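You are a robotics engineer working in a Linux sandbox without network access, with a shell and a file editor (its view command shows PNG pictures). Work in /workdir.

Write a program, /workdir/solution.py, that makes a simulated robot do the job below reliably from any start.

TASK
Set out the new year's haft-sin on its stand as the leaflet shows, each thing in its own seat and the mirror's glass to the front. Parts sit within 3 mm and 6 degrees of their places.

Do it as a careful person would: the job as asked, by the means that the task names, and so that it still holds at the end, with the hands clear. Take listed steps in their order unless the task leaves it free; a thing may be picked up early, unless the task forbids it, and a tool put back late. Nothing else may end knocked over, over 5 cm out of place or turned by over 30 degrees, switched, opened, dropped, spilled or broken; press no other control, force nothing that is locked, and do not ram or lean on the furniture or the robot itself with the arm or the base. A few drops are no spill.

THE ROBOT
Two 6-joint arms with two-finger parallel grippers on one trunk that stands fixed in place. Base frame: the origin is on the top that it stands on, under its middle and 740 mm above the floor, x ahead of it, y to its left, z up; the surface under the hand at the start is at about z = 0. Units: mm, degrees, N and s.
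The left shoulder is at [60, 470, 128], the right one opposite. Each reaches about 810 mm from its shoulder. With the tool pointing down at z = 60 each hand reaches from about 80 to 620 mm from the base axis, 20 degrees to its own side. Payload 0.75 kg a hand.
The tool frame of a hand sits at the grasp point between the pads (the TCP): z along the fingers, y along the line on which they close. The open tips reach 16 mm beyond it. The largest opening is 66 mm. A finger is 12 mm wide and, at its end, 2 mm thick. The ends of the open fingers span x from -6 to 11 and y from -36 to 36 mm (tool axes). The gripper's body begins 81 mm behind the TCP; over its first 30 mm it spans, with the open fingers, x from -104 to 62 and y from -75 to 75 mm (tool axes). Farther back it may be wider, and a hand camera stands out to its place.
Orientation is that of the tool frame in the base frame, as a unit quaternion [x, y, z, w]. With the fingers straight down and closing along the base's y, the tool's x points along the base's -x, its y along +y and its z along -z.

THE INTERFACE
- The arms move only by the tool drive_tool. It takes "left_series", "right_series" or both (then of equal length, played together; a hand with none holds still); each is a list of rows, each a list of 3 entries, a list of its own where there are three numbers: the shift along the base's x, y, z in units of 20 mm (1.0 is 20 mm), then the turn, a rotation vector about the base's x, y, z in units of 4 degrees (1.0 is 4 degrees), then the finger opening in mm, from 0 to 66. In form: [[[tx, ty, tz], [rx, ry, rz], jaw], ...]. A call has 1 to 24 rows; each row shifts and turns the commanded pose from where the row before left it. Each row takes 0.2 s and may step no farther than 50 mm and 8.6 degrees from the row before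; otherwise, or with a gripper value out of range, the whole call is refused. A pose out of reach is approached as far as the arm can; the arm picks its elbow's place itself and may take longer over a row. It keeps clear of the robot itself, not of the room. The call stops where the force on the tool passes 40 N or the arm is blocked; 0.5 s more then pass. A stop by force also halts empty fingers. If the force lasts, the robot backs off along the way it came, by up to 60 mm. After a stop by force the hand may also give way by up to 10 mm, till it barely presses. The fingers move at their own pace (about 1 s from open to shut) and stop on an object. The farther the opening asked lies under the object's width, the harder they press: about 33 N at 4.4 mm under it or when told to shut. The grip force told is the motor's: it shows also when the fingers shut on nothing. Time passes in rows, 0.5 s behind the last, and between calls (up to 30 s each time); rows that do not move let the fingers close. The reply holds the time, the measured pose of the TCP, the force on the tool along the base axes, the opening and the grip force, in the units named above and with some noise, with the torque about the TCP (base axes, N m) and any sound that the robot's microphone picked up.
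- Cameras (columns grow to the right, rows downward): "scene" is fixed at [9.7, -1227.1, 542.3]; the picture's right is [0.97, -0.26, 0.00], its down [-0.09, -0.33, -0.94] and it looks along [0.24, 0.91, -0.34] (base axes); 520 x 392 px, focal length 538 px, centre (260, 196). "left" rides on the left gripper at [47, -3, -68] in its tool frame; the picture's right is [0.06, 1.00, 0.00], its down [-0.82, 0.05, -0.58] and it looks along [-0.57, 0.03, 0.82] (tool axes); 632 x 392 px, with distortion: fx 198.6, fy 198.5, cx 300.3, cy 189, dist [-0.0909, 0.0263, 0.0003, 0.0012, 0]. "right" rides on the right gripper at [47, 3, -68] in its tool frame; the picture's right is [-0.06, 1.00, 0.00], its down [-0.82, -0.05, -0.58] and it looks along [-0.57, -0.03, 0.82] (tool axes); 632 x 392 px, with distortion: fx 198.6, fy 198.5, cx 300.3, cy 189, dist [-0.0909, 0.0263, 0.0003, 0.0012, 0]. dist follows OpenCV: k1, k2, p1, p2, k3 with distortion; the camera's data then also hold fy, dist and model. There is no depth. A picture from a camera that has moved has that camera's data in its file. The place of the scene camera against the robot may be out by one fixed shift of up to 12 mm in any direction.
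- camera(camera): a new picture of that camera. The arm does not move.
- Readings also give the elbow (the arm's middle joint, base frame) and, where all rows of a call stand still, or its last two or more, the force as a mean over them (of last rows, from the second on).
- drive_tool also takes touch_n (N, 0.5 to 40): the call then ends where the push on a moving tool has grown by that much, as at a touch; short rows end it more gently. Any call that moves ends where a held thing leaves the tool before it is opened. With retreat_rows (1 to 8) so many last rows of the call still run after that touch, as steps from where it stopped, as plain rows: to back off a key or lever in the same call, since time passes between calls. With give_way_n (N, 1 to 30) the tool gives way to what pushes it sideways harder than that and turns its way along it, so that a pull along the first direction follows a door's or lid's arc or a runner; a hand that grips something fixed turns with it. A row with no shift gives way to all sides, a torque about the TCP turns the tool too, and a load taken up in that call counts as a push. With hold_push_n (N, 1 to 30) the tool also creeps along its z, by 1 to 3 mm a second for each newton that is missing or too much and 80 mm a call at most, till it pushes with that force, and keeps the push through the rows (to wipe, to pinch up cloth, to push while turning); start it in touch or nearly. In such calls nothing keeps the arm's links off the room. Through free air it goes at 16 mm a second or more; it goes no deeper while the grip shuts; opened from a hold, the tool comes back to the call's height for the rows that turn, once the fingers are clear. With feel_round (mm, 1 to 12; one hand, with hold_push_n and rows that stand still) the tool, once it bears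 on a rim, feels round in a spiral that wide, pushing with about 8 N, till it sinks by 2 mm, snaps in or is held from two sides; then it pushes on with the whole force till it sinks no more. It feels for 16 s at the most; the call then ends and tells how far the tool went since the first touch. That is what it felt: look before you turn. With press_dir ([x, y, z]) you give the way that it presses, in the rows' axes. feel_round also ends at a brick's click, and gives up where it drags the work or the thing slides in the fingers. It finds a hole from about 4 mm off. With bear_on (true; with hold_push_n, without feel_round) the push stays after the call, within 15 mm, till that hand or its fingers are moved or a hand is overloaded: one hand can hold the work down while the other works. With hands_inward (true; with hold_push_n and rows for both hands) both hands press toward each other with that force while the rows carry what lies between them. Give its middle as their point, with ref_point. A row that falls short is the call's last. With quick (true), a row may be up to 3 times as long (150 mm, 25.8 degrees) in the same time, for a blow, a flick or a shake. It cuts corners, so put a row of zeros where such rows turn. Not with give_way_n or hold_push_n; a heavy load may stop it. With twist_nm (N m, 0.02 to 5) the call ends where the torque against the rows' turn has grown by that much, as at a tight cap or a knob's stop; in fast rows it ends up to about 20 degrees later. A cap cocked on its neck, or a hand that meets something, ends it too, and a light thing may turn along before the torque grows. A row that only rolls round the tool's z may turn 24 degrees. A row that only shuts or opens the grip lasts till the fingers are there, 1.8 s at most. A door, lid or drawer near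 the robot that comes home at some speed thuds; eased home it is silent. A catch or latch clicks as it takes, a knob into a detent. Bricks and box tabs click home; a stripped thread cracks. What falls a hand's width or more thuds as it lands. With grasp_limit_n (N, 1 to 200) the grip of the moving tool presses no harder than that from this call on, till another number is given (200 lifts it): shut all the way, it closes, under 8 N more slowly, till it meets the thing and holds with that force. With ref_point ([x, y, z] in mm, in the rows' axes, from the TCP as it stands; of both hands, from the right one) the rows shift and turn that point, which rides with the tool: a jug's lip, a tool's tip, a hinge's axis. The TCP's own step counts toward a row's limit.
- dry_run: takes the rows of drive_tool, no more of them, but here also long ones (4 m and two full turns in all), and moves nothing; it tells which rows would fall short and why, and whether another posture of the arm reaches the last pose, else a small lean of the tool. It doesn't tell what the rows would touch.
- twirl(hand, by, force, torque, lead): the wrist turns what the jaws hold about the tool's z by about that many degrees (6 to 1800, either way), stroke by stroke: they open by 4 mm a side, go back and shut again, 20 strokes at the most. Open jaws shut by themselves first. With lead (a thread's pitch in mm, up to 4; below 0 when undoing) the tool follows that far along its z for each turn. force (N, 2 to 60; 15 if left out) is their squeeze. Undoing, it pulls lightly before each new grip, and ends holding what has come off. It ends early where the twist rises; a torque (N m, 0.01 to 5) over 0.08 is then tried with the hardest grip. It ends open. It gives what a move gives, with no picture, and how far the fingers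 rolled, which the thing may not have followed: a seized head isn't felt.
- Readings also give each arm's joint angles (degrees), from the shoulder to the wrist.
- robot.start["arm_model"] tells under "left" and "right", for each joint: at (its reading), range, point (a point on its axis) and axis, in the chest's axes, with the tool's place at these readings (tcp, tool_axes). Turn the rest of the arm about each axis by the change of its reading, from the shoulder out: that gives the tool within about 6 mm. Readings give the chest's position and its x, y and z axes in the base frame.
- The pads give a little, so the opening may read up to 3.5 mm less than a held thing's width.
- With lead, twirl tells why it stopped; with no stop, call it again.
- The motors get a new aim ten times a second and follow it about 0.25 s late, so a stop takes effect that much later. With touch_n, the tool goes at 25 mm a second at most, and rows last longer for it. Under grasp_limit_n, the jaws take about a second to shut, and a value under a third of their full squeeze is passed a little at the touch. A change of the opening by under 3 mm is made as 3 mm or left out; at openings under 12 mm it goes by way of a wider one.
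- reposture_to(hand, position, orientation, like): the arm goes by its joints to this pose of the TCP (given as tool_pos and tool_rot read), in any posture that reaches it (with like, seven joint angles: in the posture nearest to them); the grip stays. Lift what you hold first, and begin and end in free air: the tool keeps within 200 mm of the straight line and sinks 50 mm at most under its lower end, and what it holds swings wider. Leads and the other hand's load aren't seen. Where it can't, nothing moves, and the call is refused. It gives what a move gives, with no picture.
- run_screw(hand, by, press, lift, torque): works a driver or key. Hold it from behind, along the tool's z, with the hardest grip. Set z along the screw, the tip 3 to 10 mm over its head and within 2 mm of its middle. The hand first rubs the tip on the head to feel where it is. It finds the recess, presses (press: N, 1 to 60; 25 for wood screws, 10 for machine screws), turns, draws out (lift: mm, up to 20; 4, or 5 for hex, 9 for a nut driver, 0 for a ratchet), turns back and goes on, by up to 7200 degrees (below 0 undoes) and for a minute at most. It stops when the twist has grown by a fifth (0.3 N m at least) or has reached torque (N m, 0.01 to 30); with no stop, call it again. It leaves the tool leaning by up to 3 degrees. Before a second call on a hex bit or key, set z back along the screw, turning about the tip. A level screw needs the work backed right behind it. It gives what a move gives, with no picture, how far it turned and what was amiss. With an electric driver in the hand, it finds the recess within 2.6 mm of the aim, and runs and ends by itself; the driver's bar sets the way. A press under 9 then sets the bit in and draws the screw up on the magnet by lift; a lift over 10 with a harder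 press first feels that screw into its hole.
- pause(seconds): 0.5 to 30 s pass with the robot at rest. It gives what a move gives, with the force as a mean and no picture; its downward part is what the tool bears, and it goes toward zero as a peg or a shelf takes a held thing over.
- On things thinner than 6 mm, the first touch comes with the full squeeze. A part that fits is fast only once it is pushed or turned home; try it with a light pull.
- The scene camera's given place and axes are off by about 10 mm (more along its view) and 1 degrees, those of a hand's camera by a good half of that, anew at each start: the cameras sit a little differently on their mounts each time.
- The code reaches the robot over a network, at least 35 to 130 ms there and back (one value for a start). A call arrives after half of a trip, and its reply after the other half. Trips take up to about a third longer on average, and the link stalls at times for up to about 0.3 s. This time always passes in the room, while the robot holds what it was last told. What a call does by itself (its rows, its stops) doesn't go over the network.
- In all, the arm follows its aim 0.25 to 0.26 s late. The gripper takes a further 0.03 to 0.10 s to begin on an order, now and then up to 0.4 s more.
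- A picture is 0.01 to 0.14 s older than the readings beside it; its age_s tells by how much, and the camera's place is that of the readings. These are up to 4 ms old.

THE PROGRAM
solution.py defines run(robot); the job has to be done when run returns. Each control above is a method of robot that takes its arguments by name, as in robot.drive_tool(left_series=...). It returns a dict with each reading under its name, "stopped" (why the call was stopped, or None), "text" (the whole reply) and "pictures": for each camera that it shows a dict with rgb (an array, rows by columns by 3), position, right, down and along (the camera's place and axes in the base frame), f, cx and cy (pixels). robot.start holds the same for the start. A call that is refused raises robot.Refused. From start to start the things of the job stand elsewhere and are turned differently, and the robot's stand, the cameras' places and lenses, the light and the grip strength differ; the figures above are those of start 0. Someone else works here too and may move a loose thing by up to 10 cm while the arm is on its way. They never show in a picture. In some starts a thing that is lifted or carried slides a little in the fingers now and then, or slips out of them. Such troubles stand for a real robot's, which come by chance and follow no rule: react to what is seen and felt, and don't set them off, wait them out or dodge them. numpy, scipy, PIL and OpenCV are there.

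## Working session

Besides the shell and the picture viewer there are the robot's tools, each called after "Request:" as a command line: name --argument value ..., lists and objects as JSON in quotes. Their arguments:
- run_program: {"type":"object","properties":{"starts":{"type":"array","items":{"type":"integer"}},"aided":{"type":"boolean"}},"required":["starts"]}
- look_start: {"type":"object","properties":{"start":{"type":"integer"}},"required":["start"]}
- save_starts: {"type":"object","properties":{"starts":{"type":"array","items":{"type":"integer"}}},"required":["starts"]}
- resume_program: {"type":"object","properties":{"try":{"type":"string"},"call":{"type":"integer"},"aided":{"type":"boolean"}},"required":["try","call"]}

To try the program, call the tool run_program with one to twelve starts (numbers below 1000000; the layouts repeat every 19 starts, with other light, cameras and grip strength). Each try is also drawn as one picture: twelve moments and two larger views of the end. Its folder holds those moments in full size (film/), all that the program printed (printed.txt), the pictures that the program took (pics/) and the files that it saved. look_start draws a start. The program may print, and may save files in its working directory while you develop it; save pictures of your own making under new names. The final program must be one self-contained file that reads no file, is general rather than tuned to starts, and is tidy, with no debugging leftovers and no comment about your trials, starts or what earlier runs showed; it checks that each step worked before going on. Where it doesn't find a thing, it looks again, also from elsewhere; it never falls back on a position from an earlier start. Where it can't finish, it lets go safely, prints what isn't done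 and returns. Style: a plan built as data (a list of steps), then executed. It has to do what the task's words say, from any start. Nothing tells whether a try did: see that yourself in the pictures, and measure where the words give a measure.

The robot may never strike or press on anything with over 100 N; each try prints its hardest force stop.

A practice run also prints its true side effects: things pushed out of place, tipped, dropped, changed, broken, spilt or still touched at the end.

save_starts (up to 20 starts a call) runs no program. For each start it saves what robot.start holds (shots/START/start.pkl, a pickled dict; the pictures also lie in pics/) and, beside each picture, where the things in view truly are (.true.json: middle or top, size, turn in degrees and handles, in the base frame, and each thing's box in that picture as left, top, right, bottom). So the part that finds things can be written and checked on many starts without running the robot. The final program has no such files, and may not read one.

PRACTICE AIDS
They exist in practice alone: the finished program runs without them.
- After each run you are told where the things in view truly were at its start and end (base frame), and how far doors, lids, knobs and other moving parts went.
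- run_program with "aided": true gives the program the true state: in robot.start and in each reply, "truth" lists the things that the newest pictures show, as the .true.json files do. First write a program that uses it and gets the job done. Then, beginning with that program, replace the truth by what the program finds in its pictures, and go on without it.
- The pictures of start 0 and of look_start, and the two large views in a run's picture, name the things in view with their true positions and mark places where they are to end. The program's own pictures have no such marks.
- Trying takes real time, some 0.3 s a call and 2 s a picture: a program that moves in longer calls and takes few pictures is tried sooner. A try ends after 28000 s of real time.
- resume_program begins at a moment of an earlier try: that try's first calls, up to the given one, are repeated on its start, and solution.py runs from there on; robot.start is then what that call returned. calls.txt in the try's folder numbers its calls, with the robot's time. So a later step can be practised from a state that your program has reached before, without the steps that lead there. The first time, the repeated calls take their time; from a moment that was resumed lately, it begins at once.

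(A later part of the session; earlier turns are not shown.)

View /workdir/v/sc0.png

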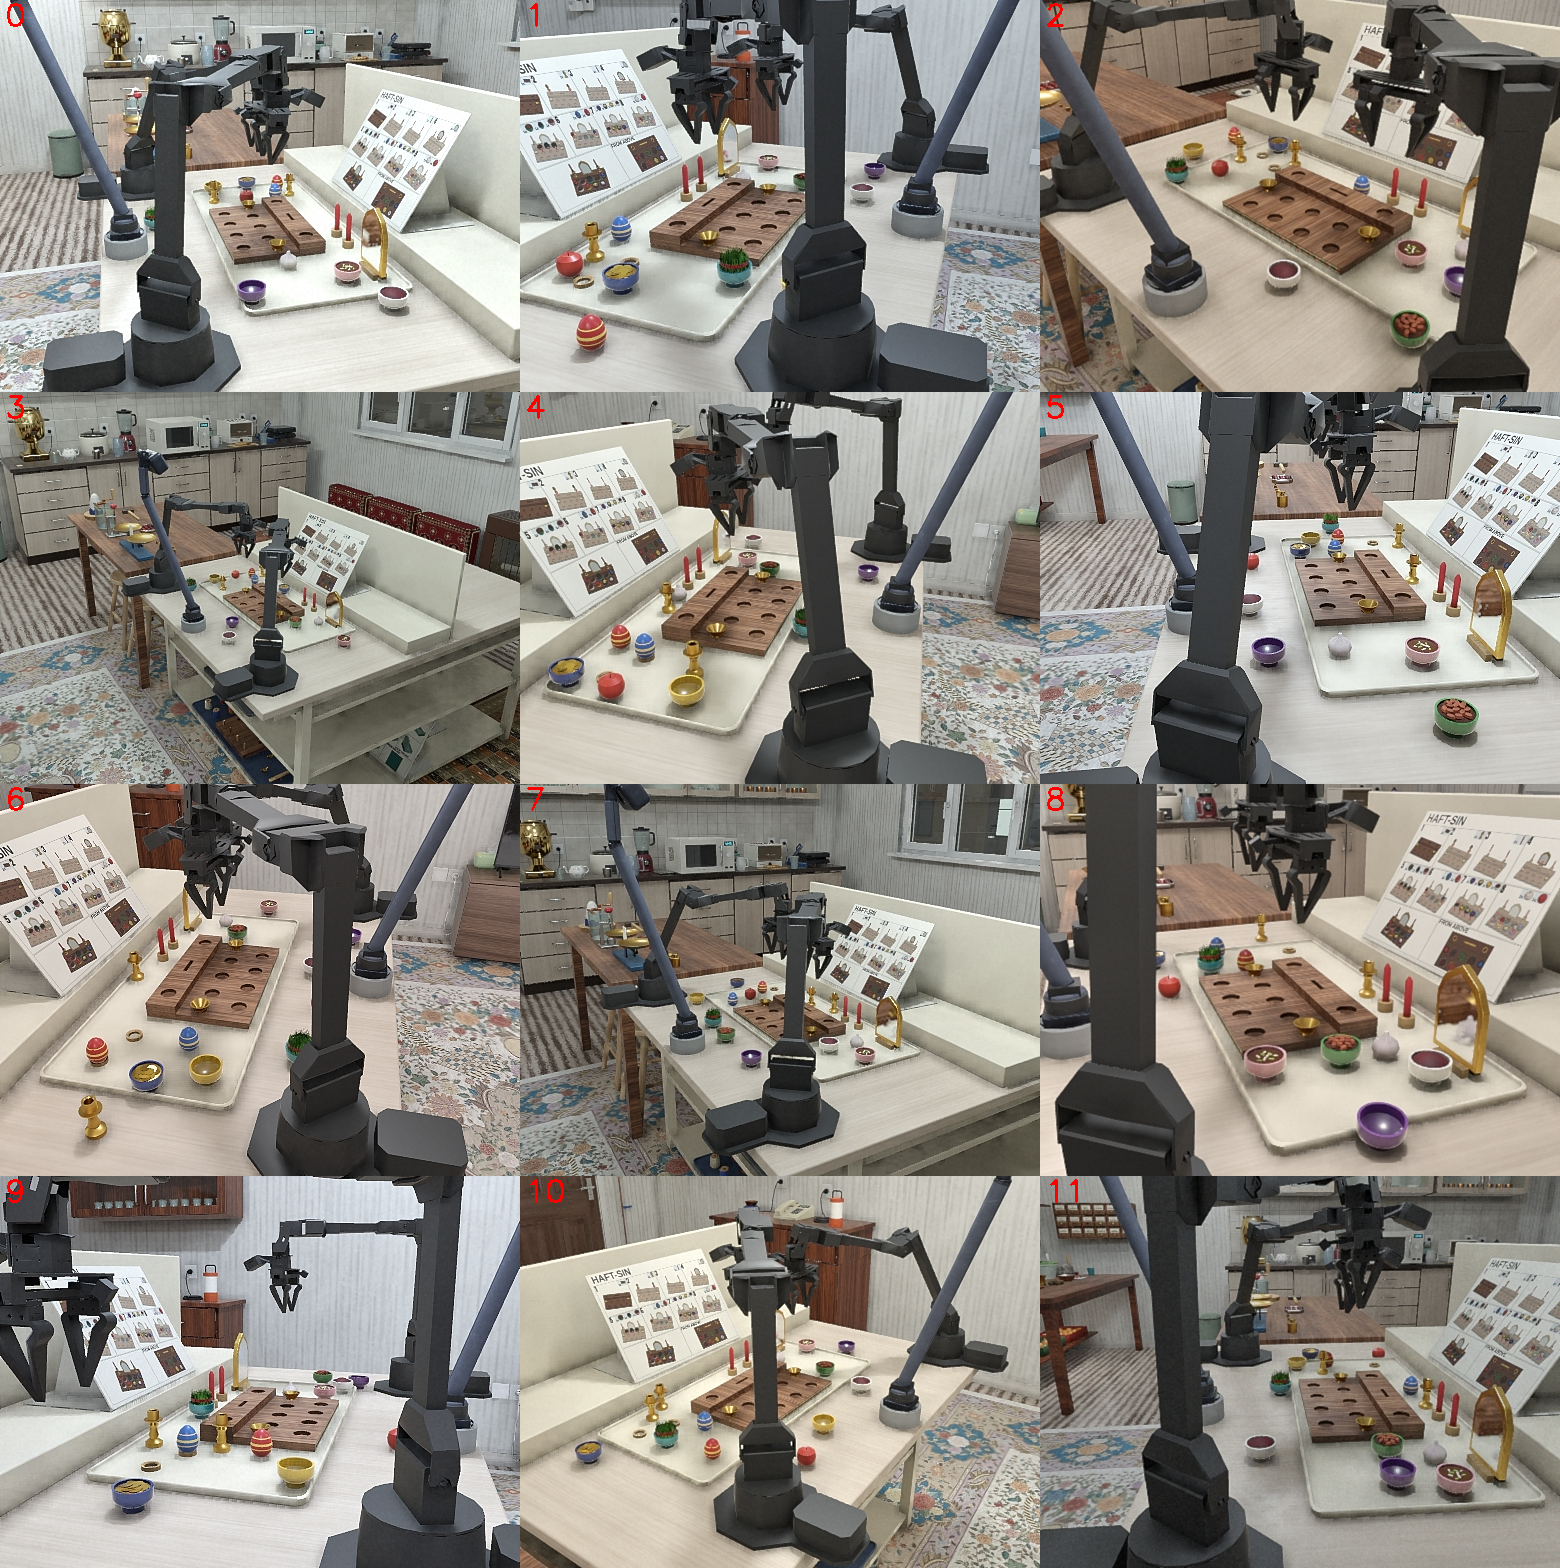

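```bash
cd /workdir && sed -n '151,400p' tab.txt
```

```text
  small red apple        [168, 148, 20] [43, 43, 39] 72 0 0 s 
  teal sprout bowl       [265, 235, 37] [57, 57, 62] -90 0 6 slr 
  white sumac bowl       [445, -299, 27] [57, 57, 41] -111 0 6 slr 
===== 9 scene [  86.4 1021.7  333.8] (392, 520, 3) 538.5 L [402.5, 582.8, 221.2] R [397.4, -388.0, 224.7] 198.6 (392, 632, 3) chest [-0.0, -0.1, 128.0] [60.0, 470.0, 0.0]
  arched mirror          [505, -325, 81] [100, 12, 150] -90 0 6 sr 
  blue coin bowl         [431, 406, 19] [57, 57, 37] 110 0 0 sl 
  blue wooden egg        [440, 195, 33] [38, 38, 48] -90 0 8 sl 
  brass candlestick      [389, 162, 40] [34, 34, 67] 172 0 6 sl 
  brass candlestick      [515, 172, 40] [34, 34, 67] -107 0 6 slr 
  garlic bulb            [355, -257, 26] [41, 41, 40] -142 0 6 sr 
  green oleaster bowl    [306, -463, 21] [57, 57, 42] -76 0 0 sr 
  pink pudding bowl      [270, -259, 23] [57, 57, 34] -7 0 6 sr 
  red candle             [510, -185, 49] [13, 13, 86] -90 0 6 s 
  red candle             [510, -115, 49] [13, 13, 86] -90 0 6 sr 
  red wooden egg         [314, 171, 30] [38, 38, 48] 71 0 6 s 
  small purple bowl      [204, -439, 18] [57, 54, 34] 28 5 -2 s 
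  small red apple        [87, 51, 20] [43, 43, 39] 131 0 0 s 
  small yellow bowl      [233, 276, 23] [57, 54, 34] -124 0 6 s 
  teal sprout bowl       [501, -28, 37] [57, 57, 62] -90 0 6 sr 
  white sumac bowl       [238, -348, 27] [57, 57, 41] -12 0 6 s 
===== 10 scene [-435.4 1130.4  674.6] (392, 520, 3) 538.5 L [306.3, 177.7, 288.5] R [344.4, -67.6, 221.1] 198.6 (392, 632, 3) chest [-0.0, 0.0, 127.7] [60.0, 470.0, 0.0]
  arched mirror          [505, -175, 81] [100, 12, 150] -90 0 6 slr 
  blue coin bowl         [483, 555, 19] [57, 57, 37] 136 0 0 sl 
  blue wooden egg        [357, 321, 30] [38, 38, 48] -25 0 6 slr 
  brass candlestick      [501, 356, 40] [34, 34, 67] 100 0 6 sr 
  brass candlestick      [525, 301, 40] [34, 34, 67] -23 0 6 sl 
  garlic bulb            [446, -113, 26] [41, 41, 40] 44 0 6 sr 
  green oleaster bowl    [282, -112, 27] [57, 57, 42] -32 0 6 slr 
  pink pudding bowl      [424, -235, 23] [57, 57, 34] 109 0 6 slr 
  red candle             [510, -35, 49] [13, 13, 86] -90 0 6 sr 
  red candle             [510, 35, 49] [13, 13, 86] -90 0 6 slr 
  red wooden egg         [261, 401, 30] [38, 38, 48] 120 0 6 sl 
  small purple bowl      [319, -309, 17] [57, 54, 34] 20 0 0 slr 
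  small red apple        [86, 296, 20] [43, 43, 39] -174 0 0 s 
  small yellow bowl      [125, 158, 17] [57, 54, 34] 100 0 0 sl 
  teal sprout bowl       [382, 421, 37] [57, 57, 62] 44 0 6 sl 
  white sumac bowl       [151, -86, 21] [57, 57, 41] -131 0 0 sl 
===== 11 scene [ 163.4 -844.6  370.7] (392, 520, 3) 414.3 L [339.0, 96.6, 222.1] R [296.1, -193.7, 288.1] 198.6 (392, 632, 3) chest [-0.0, 0.1, 128.0] [60.0, 470.0, 0.0]
  arched mirror          [505, -275, 81] [100, 12, 150] -90 0 6 sr 
  blue coin bowl         [285, 426, 19] [57, 57, 37] 40 0 0 sl 
  blue wooden egg        [497, 78, 30] [38, 38, 48] -144 0 6 sl 
  brass candlestick      [304, 266, 40] [34, 34, 67] 176 0 6 slr 
  brass candlestick      [506, -1, 40] [34, 34, 67] 35 0 6 sl 
  garlic bulb            [433, -237, 26] [41, 41, 40] 98 0 6 slr 
  green oleaster bowl    [355, -215, 27] [57, 57, 42] -90 0 6 slr 
  pink pudding bowl      [427, -328, 23] [57, 57, 34] 12 0 6 slr 
  red candle             [510, -135, 49] [13, 13, 86] -90 0 6 slr 
  red candle             [510, -65, 49] [13, 13, 86] -90 0 6 s 
  red wooden egg         [326, 325, 30] [38, 38, 48] 76 0 6 slr 
  small purple bowl      [345, -305, 23] [57, 54, 34] 109 0 6 slr 
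  small red apple        [504, 410, 20] [43, 43, 39] 103 3 -1 slr 
  small yellow bowl      [233, 306, 23] [57, 54, 34] -122 0 6 sl 
  teal sprout bowl       [179, 125, 31] [57, 57, 62] -88 0 0 slr 
  white sumac bowl       [133, -192, 21] [57, 57, 41] 78 0 0 s 
===== 12 scene [-136.9 1164.5  607.7] (392, 520, 3) 538.5 L [340.7, 89.7, 221.2] R [330.0, -122.7, 222.7] 198.6 (392, 632, 3) chest [0.0, 0.2, 128.0] [60.0, 470.0, 0.0]
  arched mirror          [505, -275, 81] [100, 12, 150] -90 0 6 slr 
  blue coin bowl         [531, 238, 25] [57, 57, 37] 133 0 6 sl 
  blue wooden egg        [373, 270, 30] [38, 38, 48] 50 0 6 slr 
  brass candlestick      [392, 365, 40] [34, 34, 67] -93 0 6 slr 
  brass candlestick      [507, 3, 40] [34, 34, 67] 18 0 6 slr 
  garlic bulb            [449, -231, 26] [41, 41, 40] 178 0 6 slr 
  green oleaster bowl    [114, -33, 21] [57, 57, 42] 75 0 0 s 
  pink pudding bowl      [417, -449, 17] [57, 57, 34] 152 0 0 lr 
  red candle             [510, -135, 49] [13, 13, 86] -90 0 6 sr 
  red candle             [510, -65, 49] [13, 13, 86] -90 0 6 sr 
  red wooden egg         [470, 325, 33] [38, 38, 48] -90 0 9 sl 
  small purple bowl      [295, -437, 17] [57, 54, 34] 146 0 0 sr 
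  small red apple        [309, 268, 26] [43, 43, 39] 173 0 6 slr 
  small yellow bowl      [279, 465, 17] [57, 54, 34] -7 0 0 sl 
  teal sprout bowl       [140, 129, 31] [57, 57, 62] -32 0 0 s 
  white sumac bowl       [265, -215, 27] [57, 57, 41] -90 0 6 slr 
===== 13 scene [ 151.1 -862.3  414.6] (392, 520, 3) 417.5 L [338.4, 99.2, 222.3] R [307.7, -173.5, 271.2] 198.6 (392, 632, 3) chest [0.1, -0.1, 128.0] [60.0, 470.0, 0.0]
  arched mirror          [505, -275, 81] [100, 12, 150] -90 0 6 slr 
  blue coin bowl         [355, 330, 25] [57, 57, 37] -90 0 6 slr 
  blue wooden egg        [440, 245, 33] [38, 38, 48] -90 0 9 sr 
  brass candlestick      [527, 273, 40] [34, 34, 67] 46 0 6 slr 
  brass candlestick      [529, 182, 40] [34, 34, 67] -73 0 6 slr 
  garlic bulb            [502, 25, 26] [41, 41, 40] 122 0 6 sl 
  green oleaster bowl    [441, -229, 27] [57, 57, 42] -110 0 6 slr 
  pink pudding bowl      [132, -182, 17] [57, 57, 34] 147 0 0 s 
  red candle             [510, -135, 49] [13, 13, 86] -90 0 6 sr 
  red candle             [510, -65, 49] [13, 13, 86] -90 0 6 s 
  red wooden egg         [470, 325, 33] [38, 38, 48] -90 0 9 sr 
  small purple bowl      [272, -256, 23] [57, 54, 34] -10 0 6 slr 
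  small red apple        [151, 211, 20] [43, 43, 39] -177 0 0 s 
  small yellow bowl      [312, 466, 17] [57, 54, 34] 12 0 0 sl 
  teal sprout bowl       [260, 286, 37] [57, 57, 62] 95 0 6 slr 
  white sumac bowl       [174, -340, 21] [57, 57, 41] 16 0 0 sr 
===== 14 scene [130.  987.7 330.6] (392, 520, 3) 529.5 L [278.9, 73.4, 276.8] R [295.0, -195.0, 291.8] 198.6 (392, 632, 3) chest [0.0, -0.1, 128.0] [60.0, 470.0, 0.0]
  arched mirror          [505, -275, 81] [100, 12, 150] -90 0 6 sr 
  blue coin bowl         [247, 437, 19] [57, 57, 37] 65 0 0 sl 
  blue wooden egg        [378, 301, 30] [38, 38, 48] -69 0 6 slr 
  brass candlestick      [283, 219, 40] [34, 34, 67] -48 0 6 slr 
  brass candlestick      [509, -9, 40] [34, 34, 67] -88 0 6 sl 
  garlic bulb            [422, -298, 26] [41, 41, 40] -112 0 6 slr 
  green oleaster bowl    [320, -206, 27] [57, 57, 42] -11 0 6 slr 
  pink pudding bowl      [383, -433, 17] [57, 57, 34] -20 0 0 slr 
  red candle             [510, -135, 49] [13, 13, 86] -90 0 6 sr 
  red candle             [510, -65, 49] [13, 13, 86] -90 0 6 slr 
  red wooden egg         [496, 270, 30] [38, 38, 48] -112 0 6 sr 
  small purple bowl      [43, -313, 17] [57, 54, 34] -59 0 0 s 
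  small red apple        [523, 155, 26] [43, 43, 39] 122 0 6 slr 
  small yellow bowl      [231, 301, 23] [57, 54, 34] 94 0 6 sl 
  teal sprout bowl       [380, 464, 31] [57, 57, 62] 139 0 0 sl 
  white sumac bowl       [235, -266, 27] [57, 57, 41] 79 0 6 slr 
===== 15 scene [ -248.9 -1181.1   631.7] (392, 520, 3) 538.5 L [327.7, 132.1, 223.3] R [329.1, -124.3, 248.3] 198.6 (392, 632, 3) chest [0.0, 0.0, 127.9] [60.0, 470.0, 0.0]
  arched mirror          [505, -275, 81] [100, 12, 150] -90 0 6 slr 
  blue coin bowl         [132, 332, 19] [57, 57, 37] 83 0 0 s 
  blue wooden egg        [512, 156, 30] [38, 38, 48] 102 0 6 sl 
  brass candlestick      [526, 229, 40] [34, 34, 67] -134 0 6 sl 
  brass candlestick      [532, 331, 40] [34, 34, 67] -71 0 6 sr 
  garlic bulb            [395, -235, 26] [41, 41, 40] 126 0 6 slr 
  green oleaster bowl    [153, -32, 21] [57, 57, 42] 118 0 0 s 
  pink pudding bowl      [299, -449, 17] [57, 57, 34] -155 0 0 sr 
  red candle             [510, -135, 49] [13, 13, 86] -90 0 6 sr 
  red candle             [510, -65, 49] [13, 13, 86] -90 0 6 slr 
  red wooden egg         [349, 438, 24] [38, 38, 48] 153 0 0 sl 
  small purple bowl      [404, -322, 23] [57, 54, 34] -42 0 6 slr 
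  small red apple        [532, 427, 20] [43, 43, 39] 179 0 0 sr 
  small yellow bowl      [228, 290, 23] [57, 54, 34] 78 0 6 sl 
  teal sprout bowl       [159, 163, 31] [57, 57, 62] -32 0 0 s 
  white sumac bowl       [101, -189, 21] [57, 57, 41] 38 0 0 s 
===== 16 scene [124.8 843.9 389.5] (392, 520, 3) 482.5 L [346.8, 62.6, 221.7] R [338.2, -244.8, 248.3] 198.6 (392, 632, 3) chest [-0.0, 0.1, 128.1] [60.0, 470.0, 0.0]
  arched mirror          [505, -275, 81] [100, 12, 150] -90 0 6 slr 
  blue coin bowl         [361, 366, 25] [57, 57, 37] 83 0 6 sl 
  blue wooden egg        [256, 242, 30] [38, 38, 48] 97 0 6 sl 
  brass candlestick      [524, 130, 40] [34, 34, 67] 52 0 6 slr 
  brass candlestick      [529, 68, 40] [34, 34, 67] -49 0 6 sl 
  cream tray             [380, 10, 12] [760, 350, 24] -90 0 0 slr 
  garlic bulb            [327, -214, 26] [41, 41, 40] -113 0 6 slr 
  haft-sin stand         [336, 10, 24] [336, 216, 35] -90 0 6 slr 
  pink pudding bowl      [367, -414, 17] [57, 57, 34] -54 0 0 slr 
  red candle             [510, -135, 49] [13, 13, 86] -90 0 6 sr 
  red candle             [510, -65, 49] [13, 13, 86] -90 0 6 sl 
  red wooden egg         [504, 233, 30] [38, 38, 48] 136 0 6 sr 
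  small purple bowl      [155, -58, 17] [57, 54, 34] 46 0 0 s 
  small yellow bowl      [343, 253, 23] [57, 54, 34] -23 0 6 slr 
  teal sprout bowl       [148, 89, 31] [57, 57, 62] -163 0 0 s 
  white sumac bowl       [279, -308, 27] [57, 57, 41] 174 0 6 slr 
===== 17 scene [ -55.  -822.3  494.8] (392, 520, 3) 449.0 L [327.8, 131.9, 256.2] R [316.7, -155.8, 276.2] 198.6 (392, 632, 3) chest [-0.0, -0.2, 127.9] [60.0, 470.0, 0.0]
  arched mirror          [505, -275, 81] [100, 12, 150] -90 0 6 sr 
  blue coin bowl         [345, 269, 25] [57, 57, 37] 113 0 6 lr 
  blue wooden egg        [500, 108, 30] [38, 38, 48] -87 0 6 sl 
  brass candlestick      [531, 328, 40] [34, 34, 67] -76 0 6 slr 
  brass candlestick      [532, 17, 40] [34, 34, 67] -141 0 6 sl 
  garlic bulb            [231, -441, 20] [41, 41, 40] -161 0 0 sr 
  green oleaster bowl    [390, -223, 27] [57, 57, 42] 158 0 6 slr 
  pink pudding bowl      [397, -303, 23] [57, 57, 34] -175 0 6 slr 
  red candle             [510, -135, 49] [13, 13, 86] -90 0 6 sr 
  red candle             [510, -65, 49] [13, 13, 86] -90 0 6 sr 
  red wooden egg         [470, 325, 33] [38, 38, 48] -90 0 8 sr 
  small purple bowl      [265, -310, 23] [57, 54, 34] -90 0 6 sr 
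  small red apple        [330, 465, 20] [43, 43, 39] -58 0 0 sl 
  small yellow bowl      [122, 318, 17] [57, 54, 34] -11 0 0 s 
  teal sprout bowl       [265, 235, 37] [57, 57, 62] -90 0 6 slr 
  white sumac bowl       [115, -130, 21] [57, 57, 41] 64 0 0 s 
===== 18 scene [ 213.  -817.3  549.3] (392, 520, 3) 380.7 L [283.6, 52.9, 268.5] R [299.4, -187.8, 271.1] 198.6 (392, 632, 3) chest [-0.1, 0.1, 127.9] [60.0, 470.0, 0.0]
  arched mirror          [505, -275, 81] [100, 12, 150] -90 0 6 slr 
  blue coin bowl         [368, 239, 25] [57, 57, 37] 104 0 6 sr 
  blue wooden egg        [490, 100, 30] [38, 38, 48] -90 0 6 sl 
  brass candlestick      [483, 19, 40] [34, 34, 67] 151 0 6 sl 
  brass candlestick      [526, 179, 40] [34, 34, 67] -41 0 6 sl 
  garlic bulb            [435, -212, 26] [41, 41, 40] -90 0 6 sr 
  green oleaster bowl    [158, -217, 21] [57, 57, 42] -86 0 0 sr 
  pink pudding bowl      [330, -212, 23] [57, 57, 34] 156 0 6 slr 
  red candle             [510, -135, 49] [13, 13, 86] -90 0 6 sr 
  red candle             [510, -65, 49] [13, 13, 86] -90 0 6 slr 
  red wooden egg         [470, 325, 33] [38, 38, 48] -90 0 9 sr 
  small purple bowl      [429, -327, 23] [57, 54, 34] 146 0 6 slr 
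  small red apple        [251, 260, 26] [43, 43, 39] -117 0 6 slr 
  small yellow bowl      [168, 223, 17] [57, 54, 34] 77 0 0 slr 
  teal sprout bowl       [430, 444, 31] [57, 57, 62] -39 0 0 sr 
  white sumac bowl       [56, -176, 21] [57, 57, 41] 61 0 0 s 
```

```bash
cd /workdir && cat > solution.py <<'E'
import numpy as np, os, sys, time, pickle
from scipy.spatial.transform import Rotation as Rot
DOWN = Rot.from_quat([0,1,0,0])
class Arm:
    def __init__(s, robot, side):
        s.r=robot; s.side=side; s.last=robot.start
        s.p=np.array(robot.start[side+'_tool_pos'],float); s.R=Rot.from_quat(robot.start[side+'_tool_rot']); s.jaw=66
    def go(s,p,R,jaw=None,step=30,**kw):
        if jaw is not None: s.jaw=jaw
        d=np.array(p,float)-s.p; rv=(R*s.R.inv()).as_rotvec(degrees=True)
        n=int(max(1,np.ceil(np.linalg.norm(d)/step),np.ceil(np.linalg.norm(rv)/7)))
        rows=[[list(d/n/20),list(rv/n/4),s.jaw]]*n+[[[0,0,0],[0,0,0],s.jaw]]*2
        t=time.time()
        o=s.r.drive_tool(**{s.side+'_series':rows},**kw)
        s.p=np.array(p,float); s.R=R; s.last=o
        e=(Rot.from_quat(o[s.side+'_tool_rot'])*R.inv()).as_rotvec(degrees=True)
        print(s.side,'cmd',p,'err',np.round(np.array(o[s.side+'_tool_pos'])-p,1),np.round(e,1),o['stopped'],list(o['pictures']),'t',o['t'],'real',round(time.time()-t,2),o[s.side+'_wrist_force'])
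        return o
def run(robot):
    print(os.getcwd(), os.listdir('.'), sys.version, os.cpu_count())
    print([a for a in dir(robot) if not a.startswith('_')])
    R=Arm(robot,'right'); L=Arm(robot,'left')
    o=L.go([300,300,250],DOWN); print(o['text'])
    def tilt(a): return Rot.from_euler('y',-a,degrees=True)*DOWN
    for p,a in [([400,-100,260],20),([480,-100,280],40),([540,-100,290],45),([540,-160,290],45),([540,-40,290],45),([560,-100,220],45),([570,-160,220],45),([570,-40,220],45)]:
        R.go(p,tilt(a))
        t=time.time();o=robot.camera(camera='right'); print('cam',time.time()-t,o['t'] if 't' in o else None, list(o))
    print(o['text'])
    R.go([400,-100,260],tilt(20))
E
```

```text
(no output)
```

Request:
run_program --starts '[0]'

```text
start 0: the program ran to its end; ended at 19 s after 18 calls; force stops 0; side effects: none; picture: runs/003_start0/film.png
truly, at the start (base frame, mm): white sumac bowl middle [482.0, -409.0, 21.0], turned 33.0 degrees; small yellow bowl middle [271.0, 346.0, 23.0], turned -84.0 degrees; blue coin bowl middle [383.0, 367.0, 25.0], turned -141.0 degrees; small purple bowl middle [228.0, -321.0, 23.0], turned 35.0 degrees; pink pudding bowl middle [438.0, -294.0, 23.0], turned 80.0 degrees; teal sprout bowl middle [75.0, 126.0, 31.0], turned -129.0 degrees; small red apple middle [350.0, 235.0, 26.0], turned -90.0 degrees; garlic bulb middle [340.0, -201.0, 26.0], turned 34.0 degrees; red wooden egg middle [470.0, 325.0, 33.0], turned -90.0 degrees; blue wooden egg middle [440.0, 245.0, 33.0], turned -90.0 degrees; arched mirror middle [505.0, -275.0, 81.0], turned -90.0 degrees; brass candlestick middle [260.0, 270.0, 40.0], turned 117.0 degrees; red candle middle [510.0, -65.0, 49.0], turned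 -90.0 degrees; brass candlestick middle [493.0, 271.0, 40.0], turned -91.0 degrees; red candle middle [510.0, -135.0, 49.0], turned -90.0 degrees; haft-sin stand middle [336.0, 10.0, 24.0], turned -90.0 degrees
truly, at the end (base frame, mm): white sumac bowl middle [482.0, -409.0, 21.0], turned 33.0 degrees; small yellow bowl middle [271.0, 346.0, 23.0], turned -84.0 degrees; blue coin bowl middle [383.0, 367.0, 25.0], turned -141.0 degrees; small purple bowl middle [228.0, -321.0, 23.0], turned 35.0 degrees; pink pudding bowl middle [438.0, -294.0, 23.0], turned 80.0 degrees; teal sprout bowl middle [75.0, 126.0, 31.0], turned -129.0 degrees; green oleaster bowl middle [78.0, -95.0, 21.0], turned 132.0 degrees; small red apple middle [350.0, 235.0, 26.0], turned -90.0 degrees; garlic bulb middle [340.0, -201.0, 26.0], turned 34.0 degrees; red wooden egg middle [470.0, 325.0, 33.0], turned -90.0 degrees; blue wooden egg middle [440.0, 245.0, 33.0], turned -90.0 degrees; arched mirror middle [505.0, -275.0, 81.0], turned -90.0 degrees; brass candlestick middle [260.0, 270.0, 40.0], turned 117.0 degrees; red candle middle [510.0, -65.0, 49.0], turned -90.0 degrees; brass candlestick middle [493.0, 271.0, 40.0], turned -91.0 degrees; red candle middle [510.0, -135.0, 49.0], turned -90.0 degrees
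used', 'start']
left cmd [300, 300, 250] err [ 0.7 -1.1  4.4] [-0.7  0.   0.2] None [] t 2.6 real 1.78 [3.7, -3.4, 2.0]
t: 2.6
left_tool_pos: [300.7, 298.9, 254.4]
left_tool_rot: [-0.002, 1.0, -0.006, 0.0]
left_wrist_force: [3.7, -3.4, 2.0]
left_mean force: [4.13, -3.91, 2.71]
left_wrist_torque: [-0.01, -0.09, 0.07]
left_opening: 66.1
left_finger_force: 0.0
left_joint angles: [35.0, -12.2, 0.0, 98.3, 0.6, 93.6, 35.2]
left_elbow: [56.0, 472.9, 433.9]
right_tool_pos: [313.6, -162.3, 257.1]
right_tool_rot: [-0.004, 1.0, -0.008, -0.007]
right_wrist_force: [-2.1, -2.4, -2.1]
right_mean force: [-1.87, -2.27, -1.7]
right_wrist_torque: [0.09, -0.03, 0.01]
right_opening: 66.1
right_finger_force: 0.0
right_joint angles: [50.5, 9.1, 0.0, 72.9, 0.1, 99.2, 50.0]
right_elbow: [128.1, -388.1, 415.1]
left joints allow a turn about the tool's z of: [210.0, -140.0]
chest position: [0.1, 0.1, 128.1]
chest axes: [[1.0, 0.0, 0.0], [0.0, 1.0, 0.0], [0.0, 0.0, 1.0]]
right cmd [400, -100, 260] err [-0.6 -2.4 -3.4] [-0.3  0.5  0.4] None [] t 4.4 real 1.18 [-6.5, -9.8, -5.5]
cam 0.7713279724121094 None ['stopped', 'text', 'taken', 'pictures']
right cmd [480, -100, 280] err [-3.7  0.5 -4.9] [-0.6  0.8  0.9] None [] t 6.0 real 0.99 [-7.4, -8.8, -4.6]
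cam 0.7334425449371338 None ['stopped', 'text', 'taken', 'pictures']
right cmd [540, -100, 290] err [-3.3  1.7 -5.8] [-0.3  0.7  0.4] None [] t 7.7 real 1.2 [-10.3, -11.5, -6.5]
cam 0.5252320766448975 None ['stopped', 'text', 'taken', 'pictures']
right cmd [540, -160, 290] err [  1.    4.2 -12.2] [-0.6  0.8  0.2] None [] t 9.2 real 0.88 [9.4, 8.9, 4.7]
cam 0.4716460704803467 None ['stopped', 'text', 'taken', 'pictures']
right cmd [540, -40, 290] err [ -0.8 -26.4  -0.8] [ 0.3 -0.   0.4] None [] t 10.7 real 0.8 [-1.4, -2.4, 1.2]
cam 0.5228774547576904 None ['stopped', 'text', 'taken', 'pictures']
right cmd [560, -100, 220] err [ -4.2 -26.7 -21.1] [-1.6  1.7  0.8] None [] t 12.7 real 1.11 [1.1, -0.1, -4.2]
cam 0.6036789417266846 None ['stopped', 'text', 'taken', 'pictures']
right cmd [570, -160, 220] err [  0.2 -27.6 -13.7] [-0.5  1.   0.3] None [] t 14.3 real 0.92 [8.8, 7.3, 0.6]
cam 0.5263388156890869 None ['stopped', 'text', 'taken', 'pictures']
right cmd [570, -40, 220] err [ -1.3 -30.1  -7.1] [-0.3  0.4  0.4] None [] t 16.2 real 1.1 [-12.2, -12.9, -4.7]
cam 0.5223159790039062 None ['stopped', 'text', 'taken', 'pictures']
taken
right cmd [400, -100, 260] err [ -0.6 -25.8  -9.8] [-0.6  0.5  0.2] None [] t 18.7 real 1.42 [2.6, 3.0, -0.5]
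```

```bash
cd /workdir && ls -R runs/003_start0 | head -60; head -3 runs/003_start0/printed.txt; cat runs/003_start0/calls.txt | head
```

```text
runs/003_start0:
calls.txt
film
film.png
pics
printed.txt
solution.py

runs/003_start0/film:
00_0s.png
01_0s.png
02_6s.png
03_6s.png
04_6s.png
05_13s.png
06_13s.png
07_19s.png
08_19s.png
09_19s.png
10_19s.png
11_19s.png

runs/003_start0/pics:
000_left.json
000_left.png
000_right.json
000_right.png
000_scene.json
000_scene.png
003_right.json
003_right.png
006_right.json
006_right.png
008_right.json
008_right.png
010_right.json
010_right.png
012_right.json
012_right.png
015_right.json
015_right.png
017_right.json
017_right.png
019_right.json
019_right.png
/workdir/runs/003_start0 ['.link', 'solution.py', 'printed.txt', 'pics'] 3.13.15 (main, Aug  5 2026, 12:25:43) [GCC 15.3.0] 2
['Refused', 'start']
left cmd [300, 300, 250] err [ 0.7 -1.1  4.4] [-0.7  0.   0.2] None [] t 2.6 real 1.78 [3.7, -3.4, 2.0]
1 2.6 s drive_tool
2 4.4 s drive_tool
3 4.4 s camera
4 6.0 s drive_tool
5 6.1 s camera
6 7.7 s drive_tool
7 7.8 s camera
8 9.2 s drive_tool
9 9.2 s camera
10 10.7 s drive_tool
```

View /workdir/runs/003_start0/film.png

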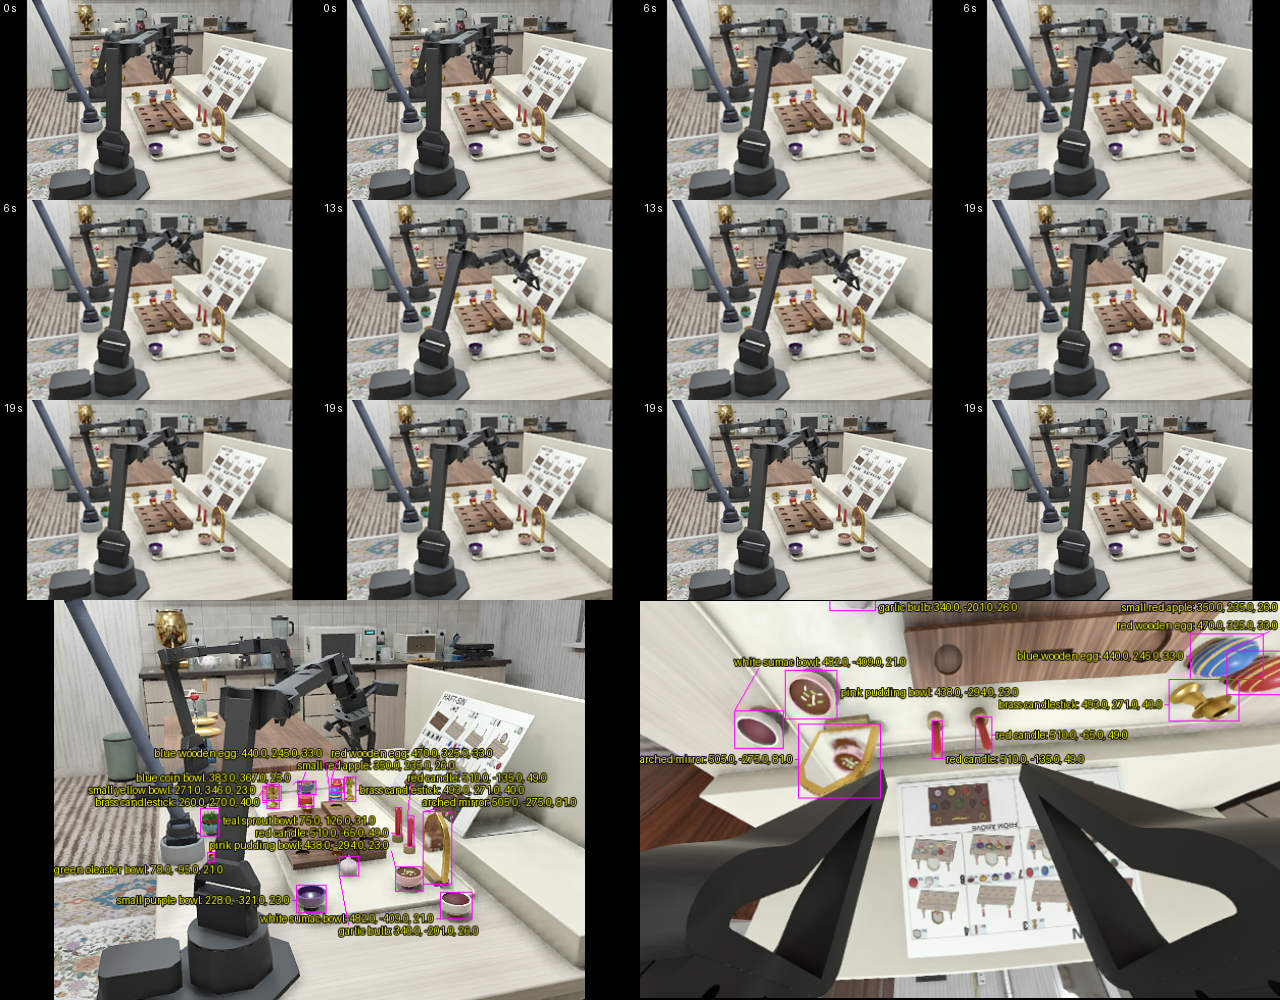

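```bash
cd /workdir && python3 -c "
import cv2,numpy as np
ims=[cv2.imread(f'runs/003_start0/pics/{n}_right.png')[::-1,::-1] for n in ['006','008','012','015','017','019']]
cv2.imwrite('v/a.png',np.vstack([np.hstack(ims[i*2:i*2+2]) for i in range(3)]))
"
```

```text
(no output)
```

View /workdir/v/a.png

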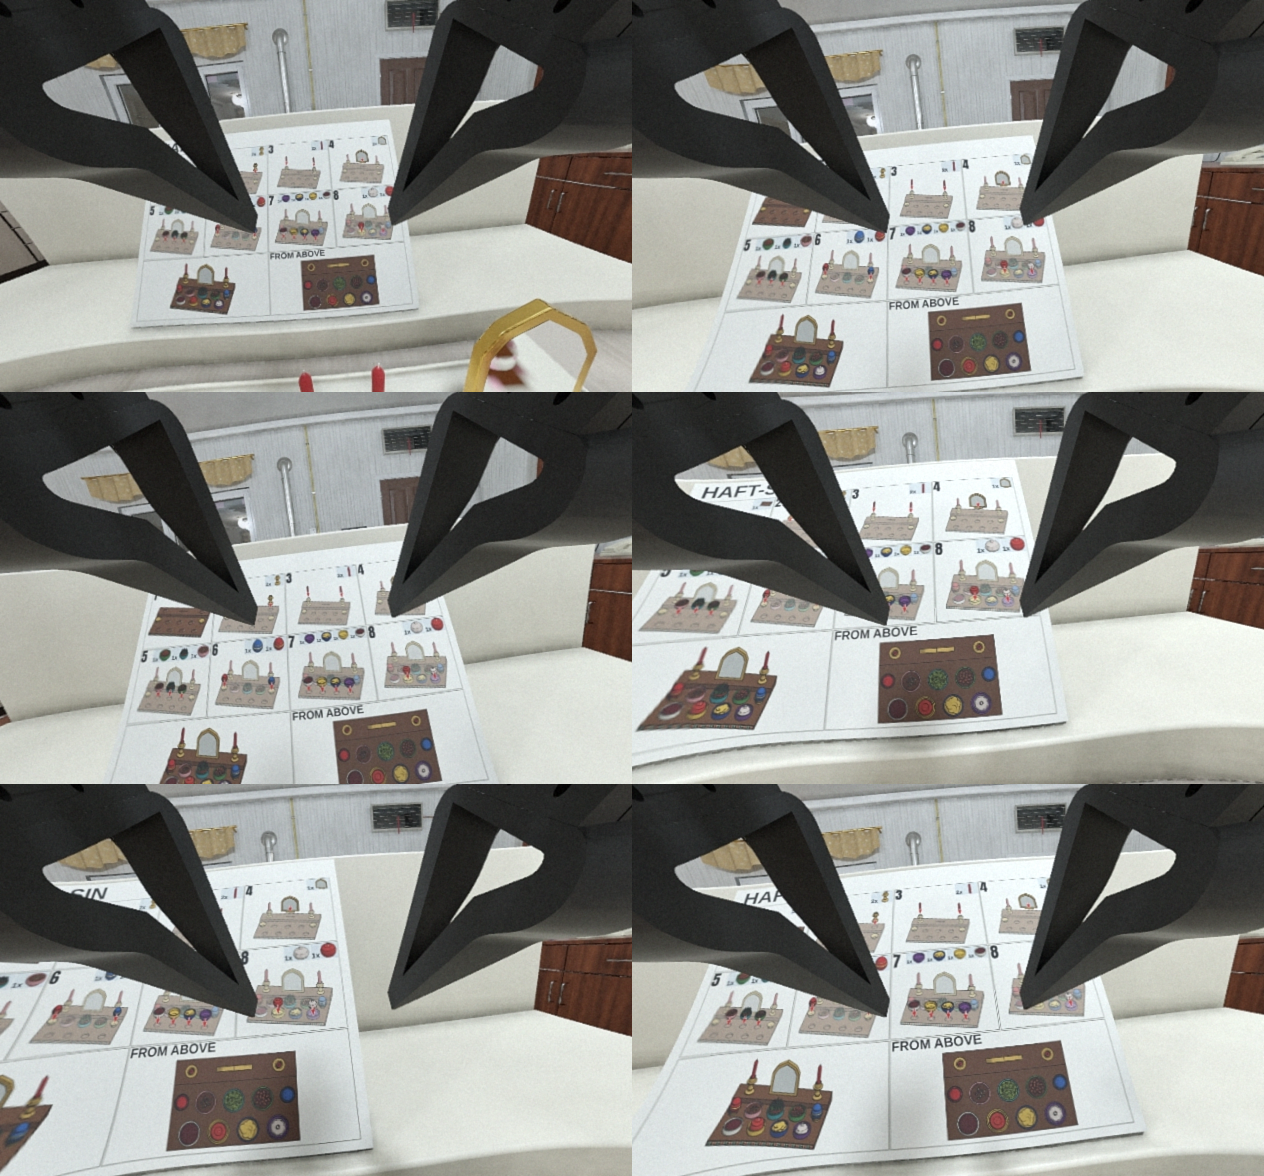

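```bash
cd /workdir && python3 -c "
import cv2,numpy as np,pickle
a=cv2.imread('runs/003_start0/pics/019_right.png')[::-1,::-1][90:380,50:520]
a=cv2.resize(a,None,fx=3,fy=3,interpolation=cv2.INTER_CUBIC)
cv2.imwrite('v/a.png',a)
ims=[]
for s in list(range(19))+[0]:
    d=pickle.load(open(f'shots/{s}/start.pkl','rb'))
    r=[]
    for c in ['left','right']:
        r.append(d['pictures'][c]['rgb'][::-1,::-1,::-1][0:150,130:480])
    im=np.hstack(r).copy(); cv2.putText(im,str(s),(5,25),0,1,(0,0,255),2)
    ims.append(im)
cv2.imwrite('v/b.png',np.vstack([np.hstack(ims[i*2:i*2+2]) for i in range(10)]))
"
```

```text
(no output)
```

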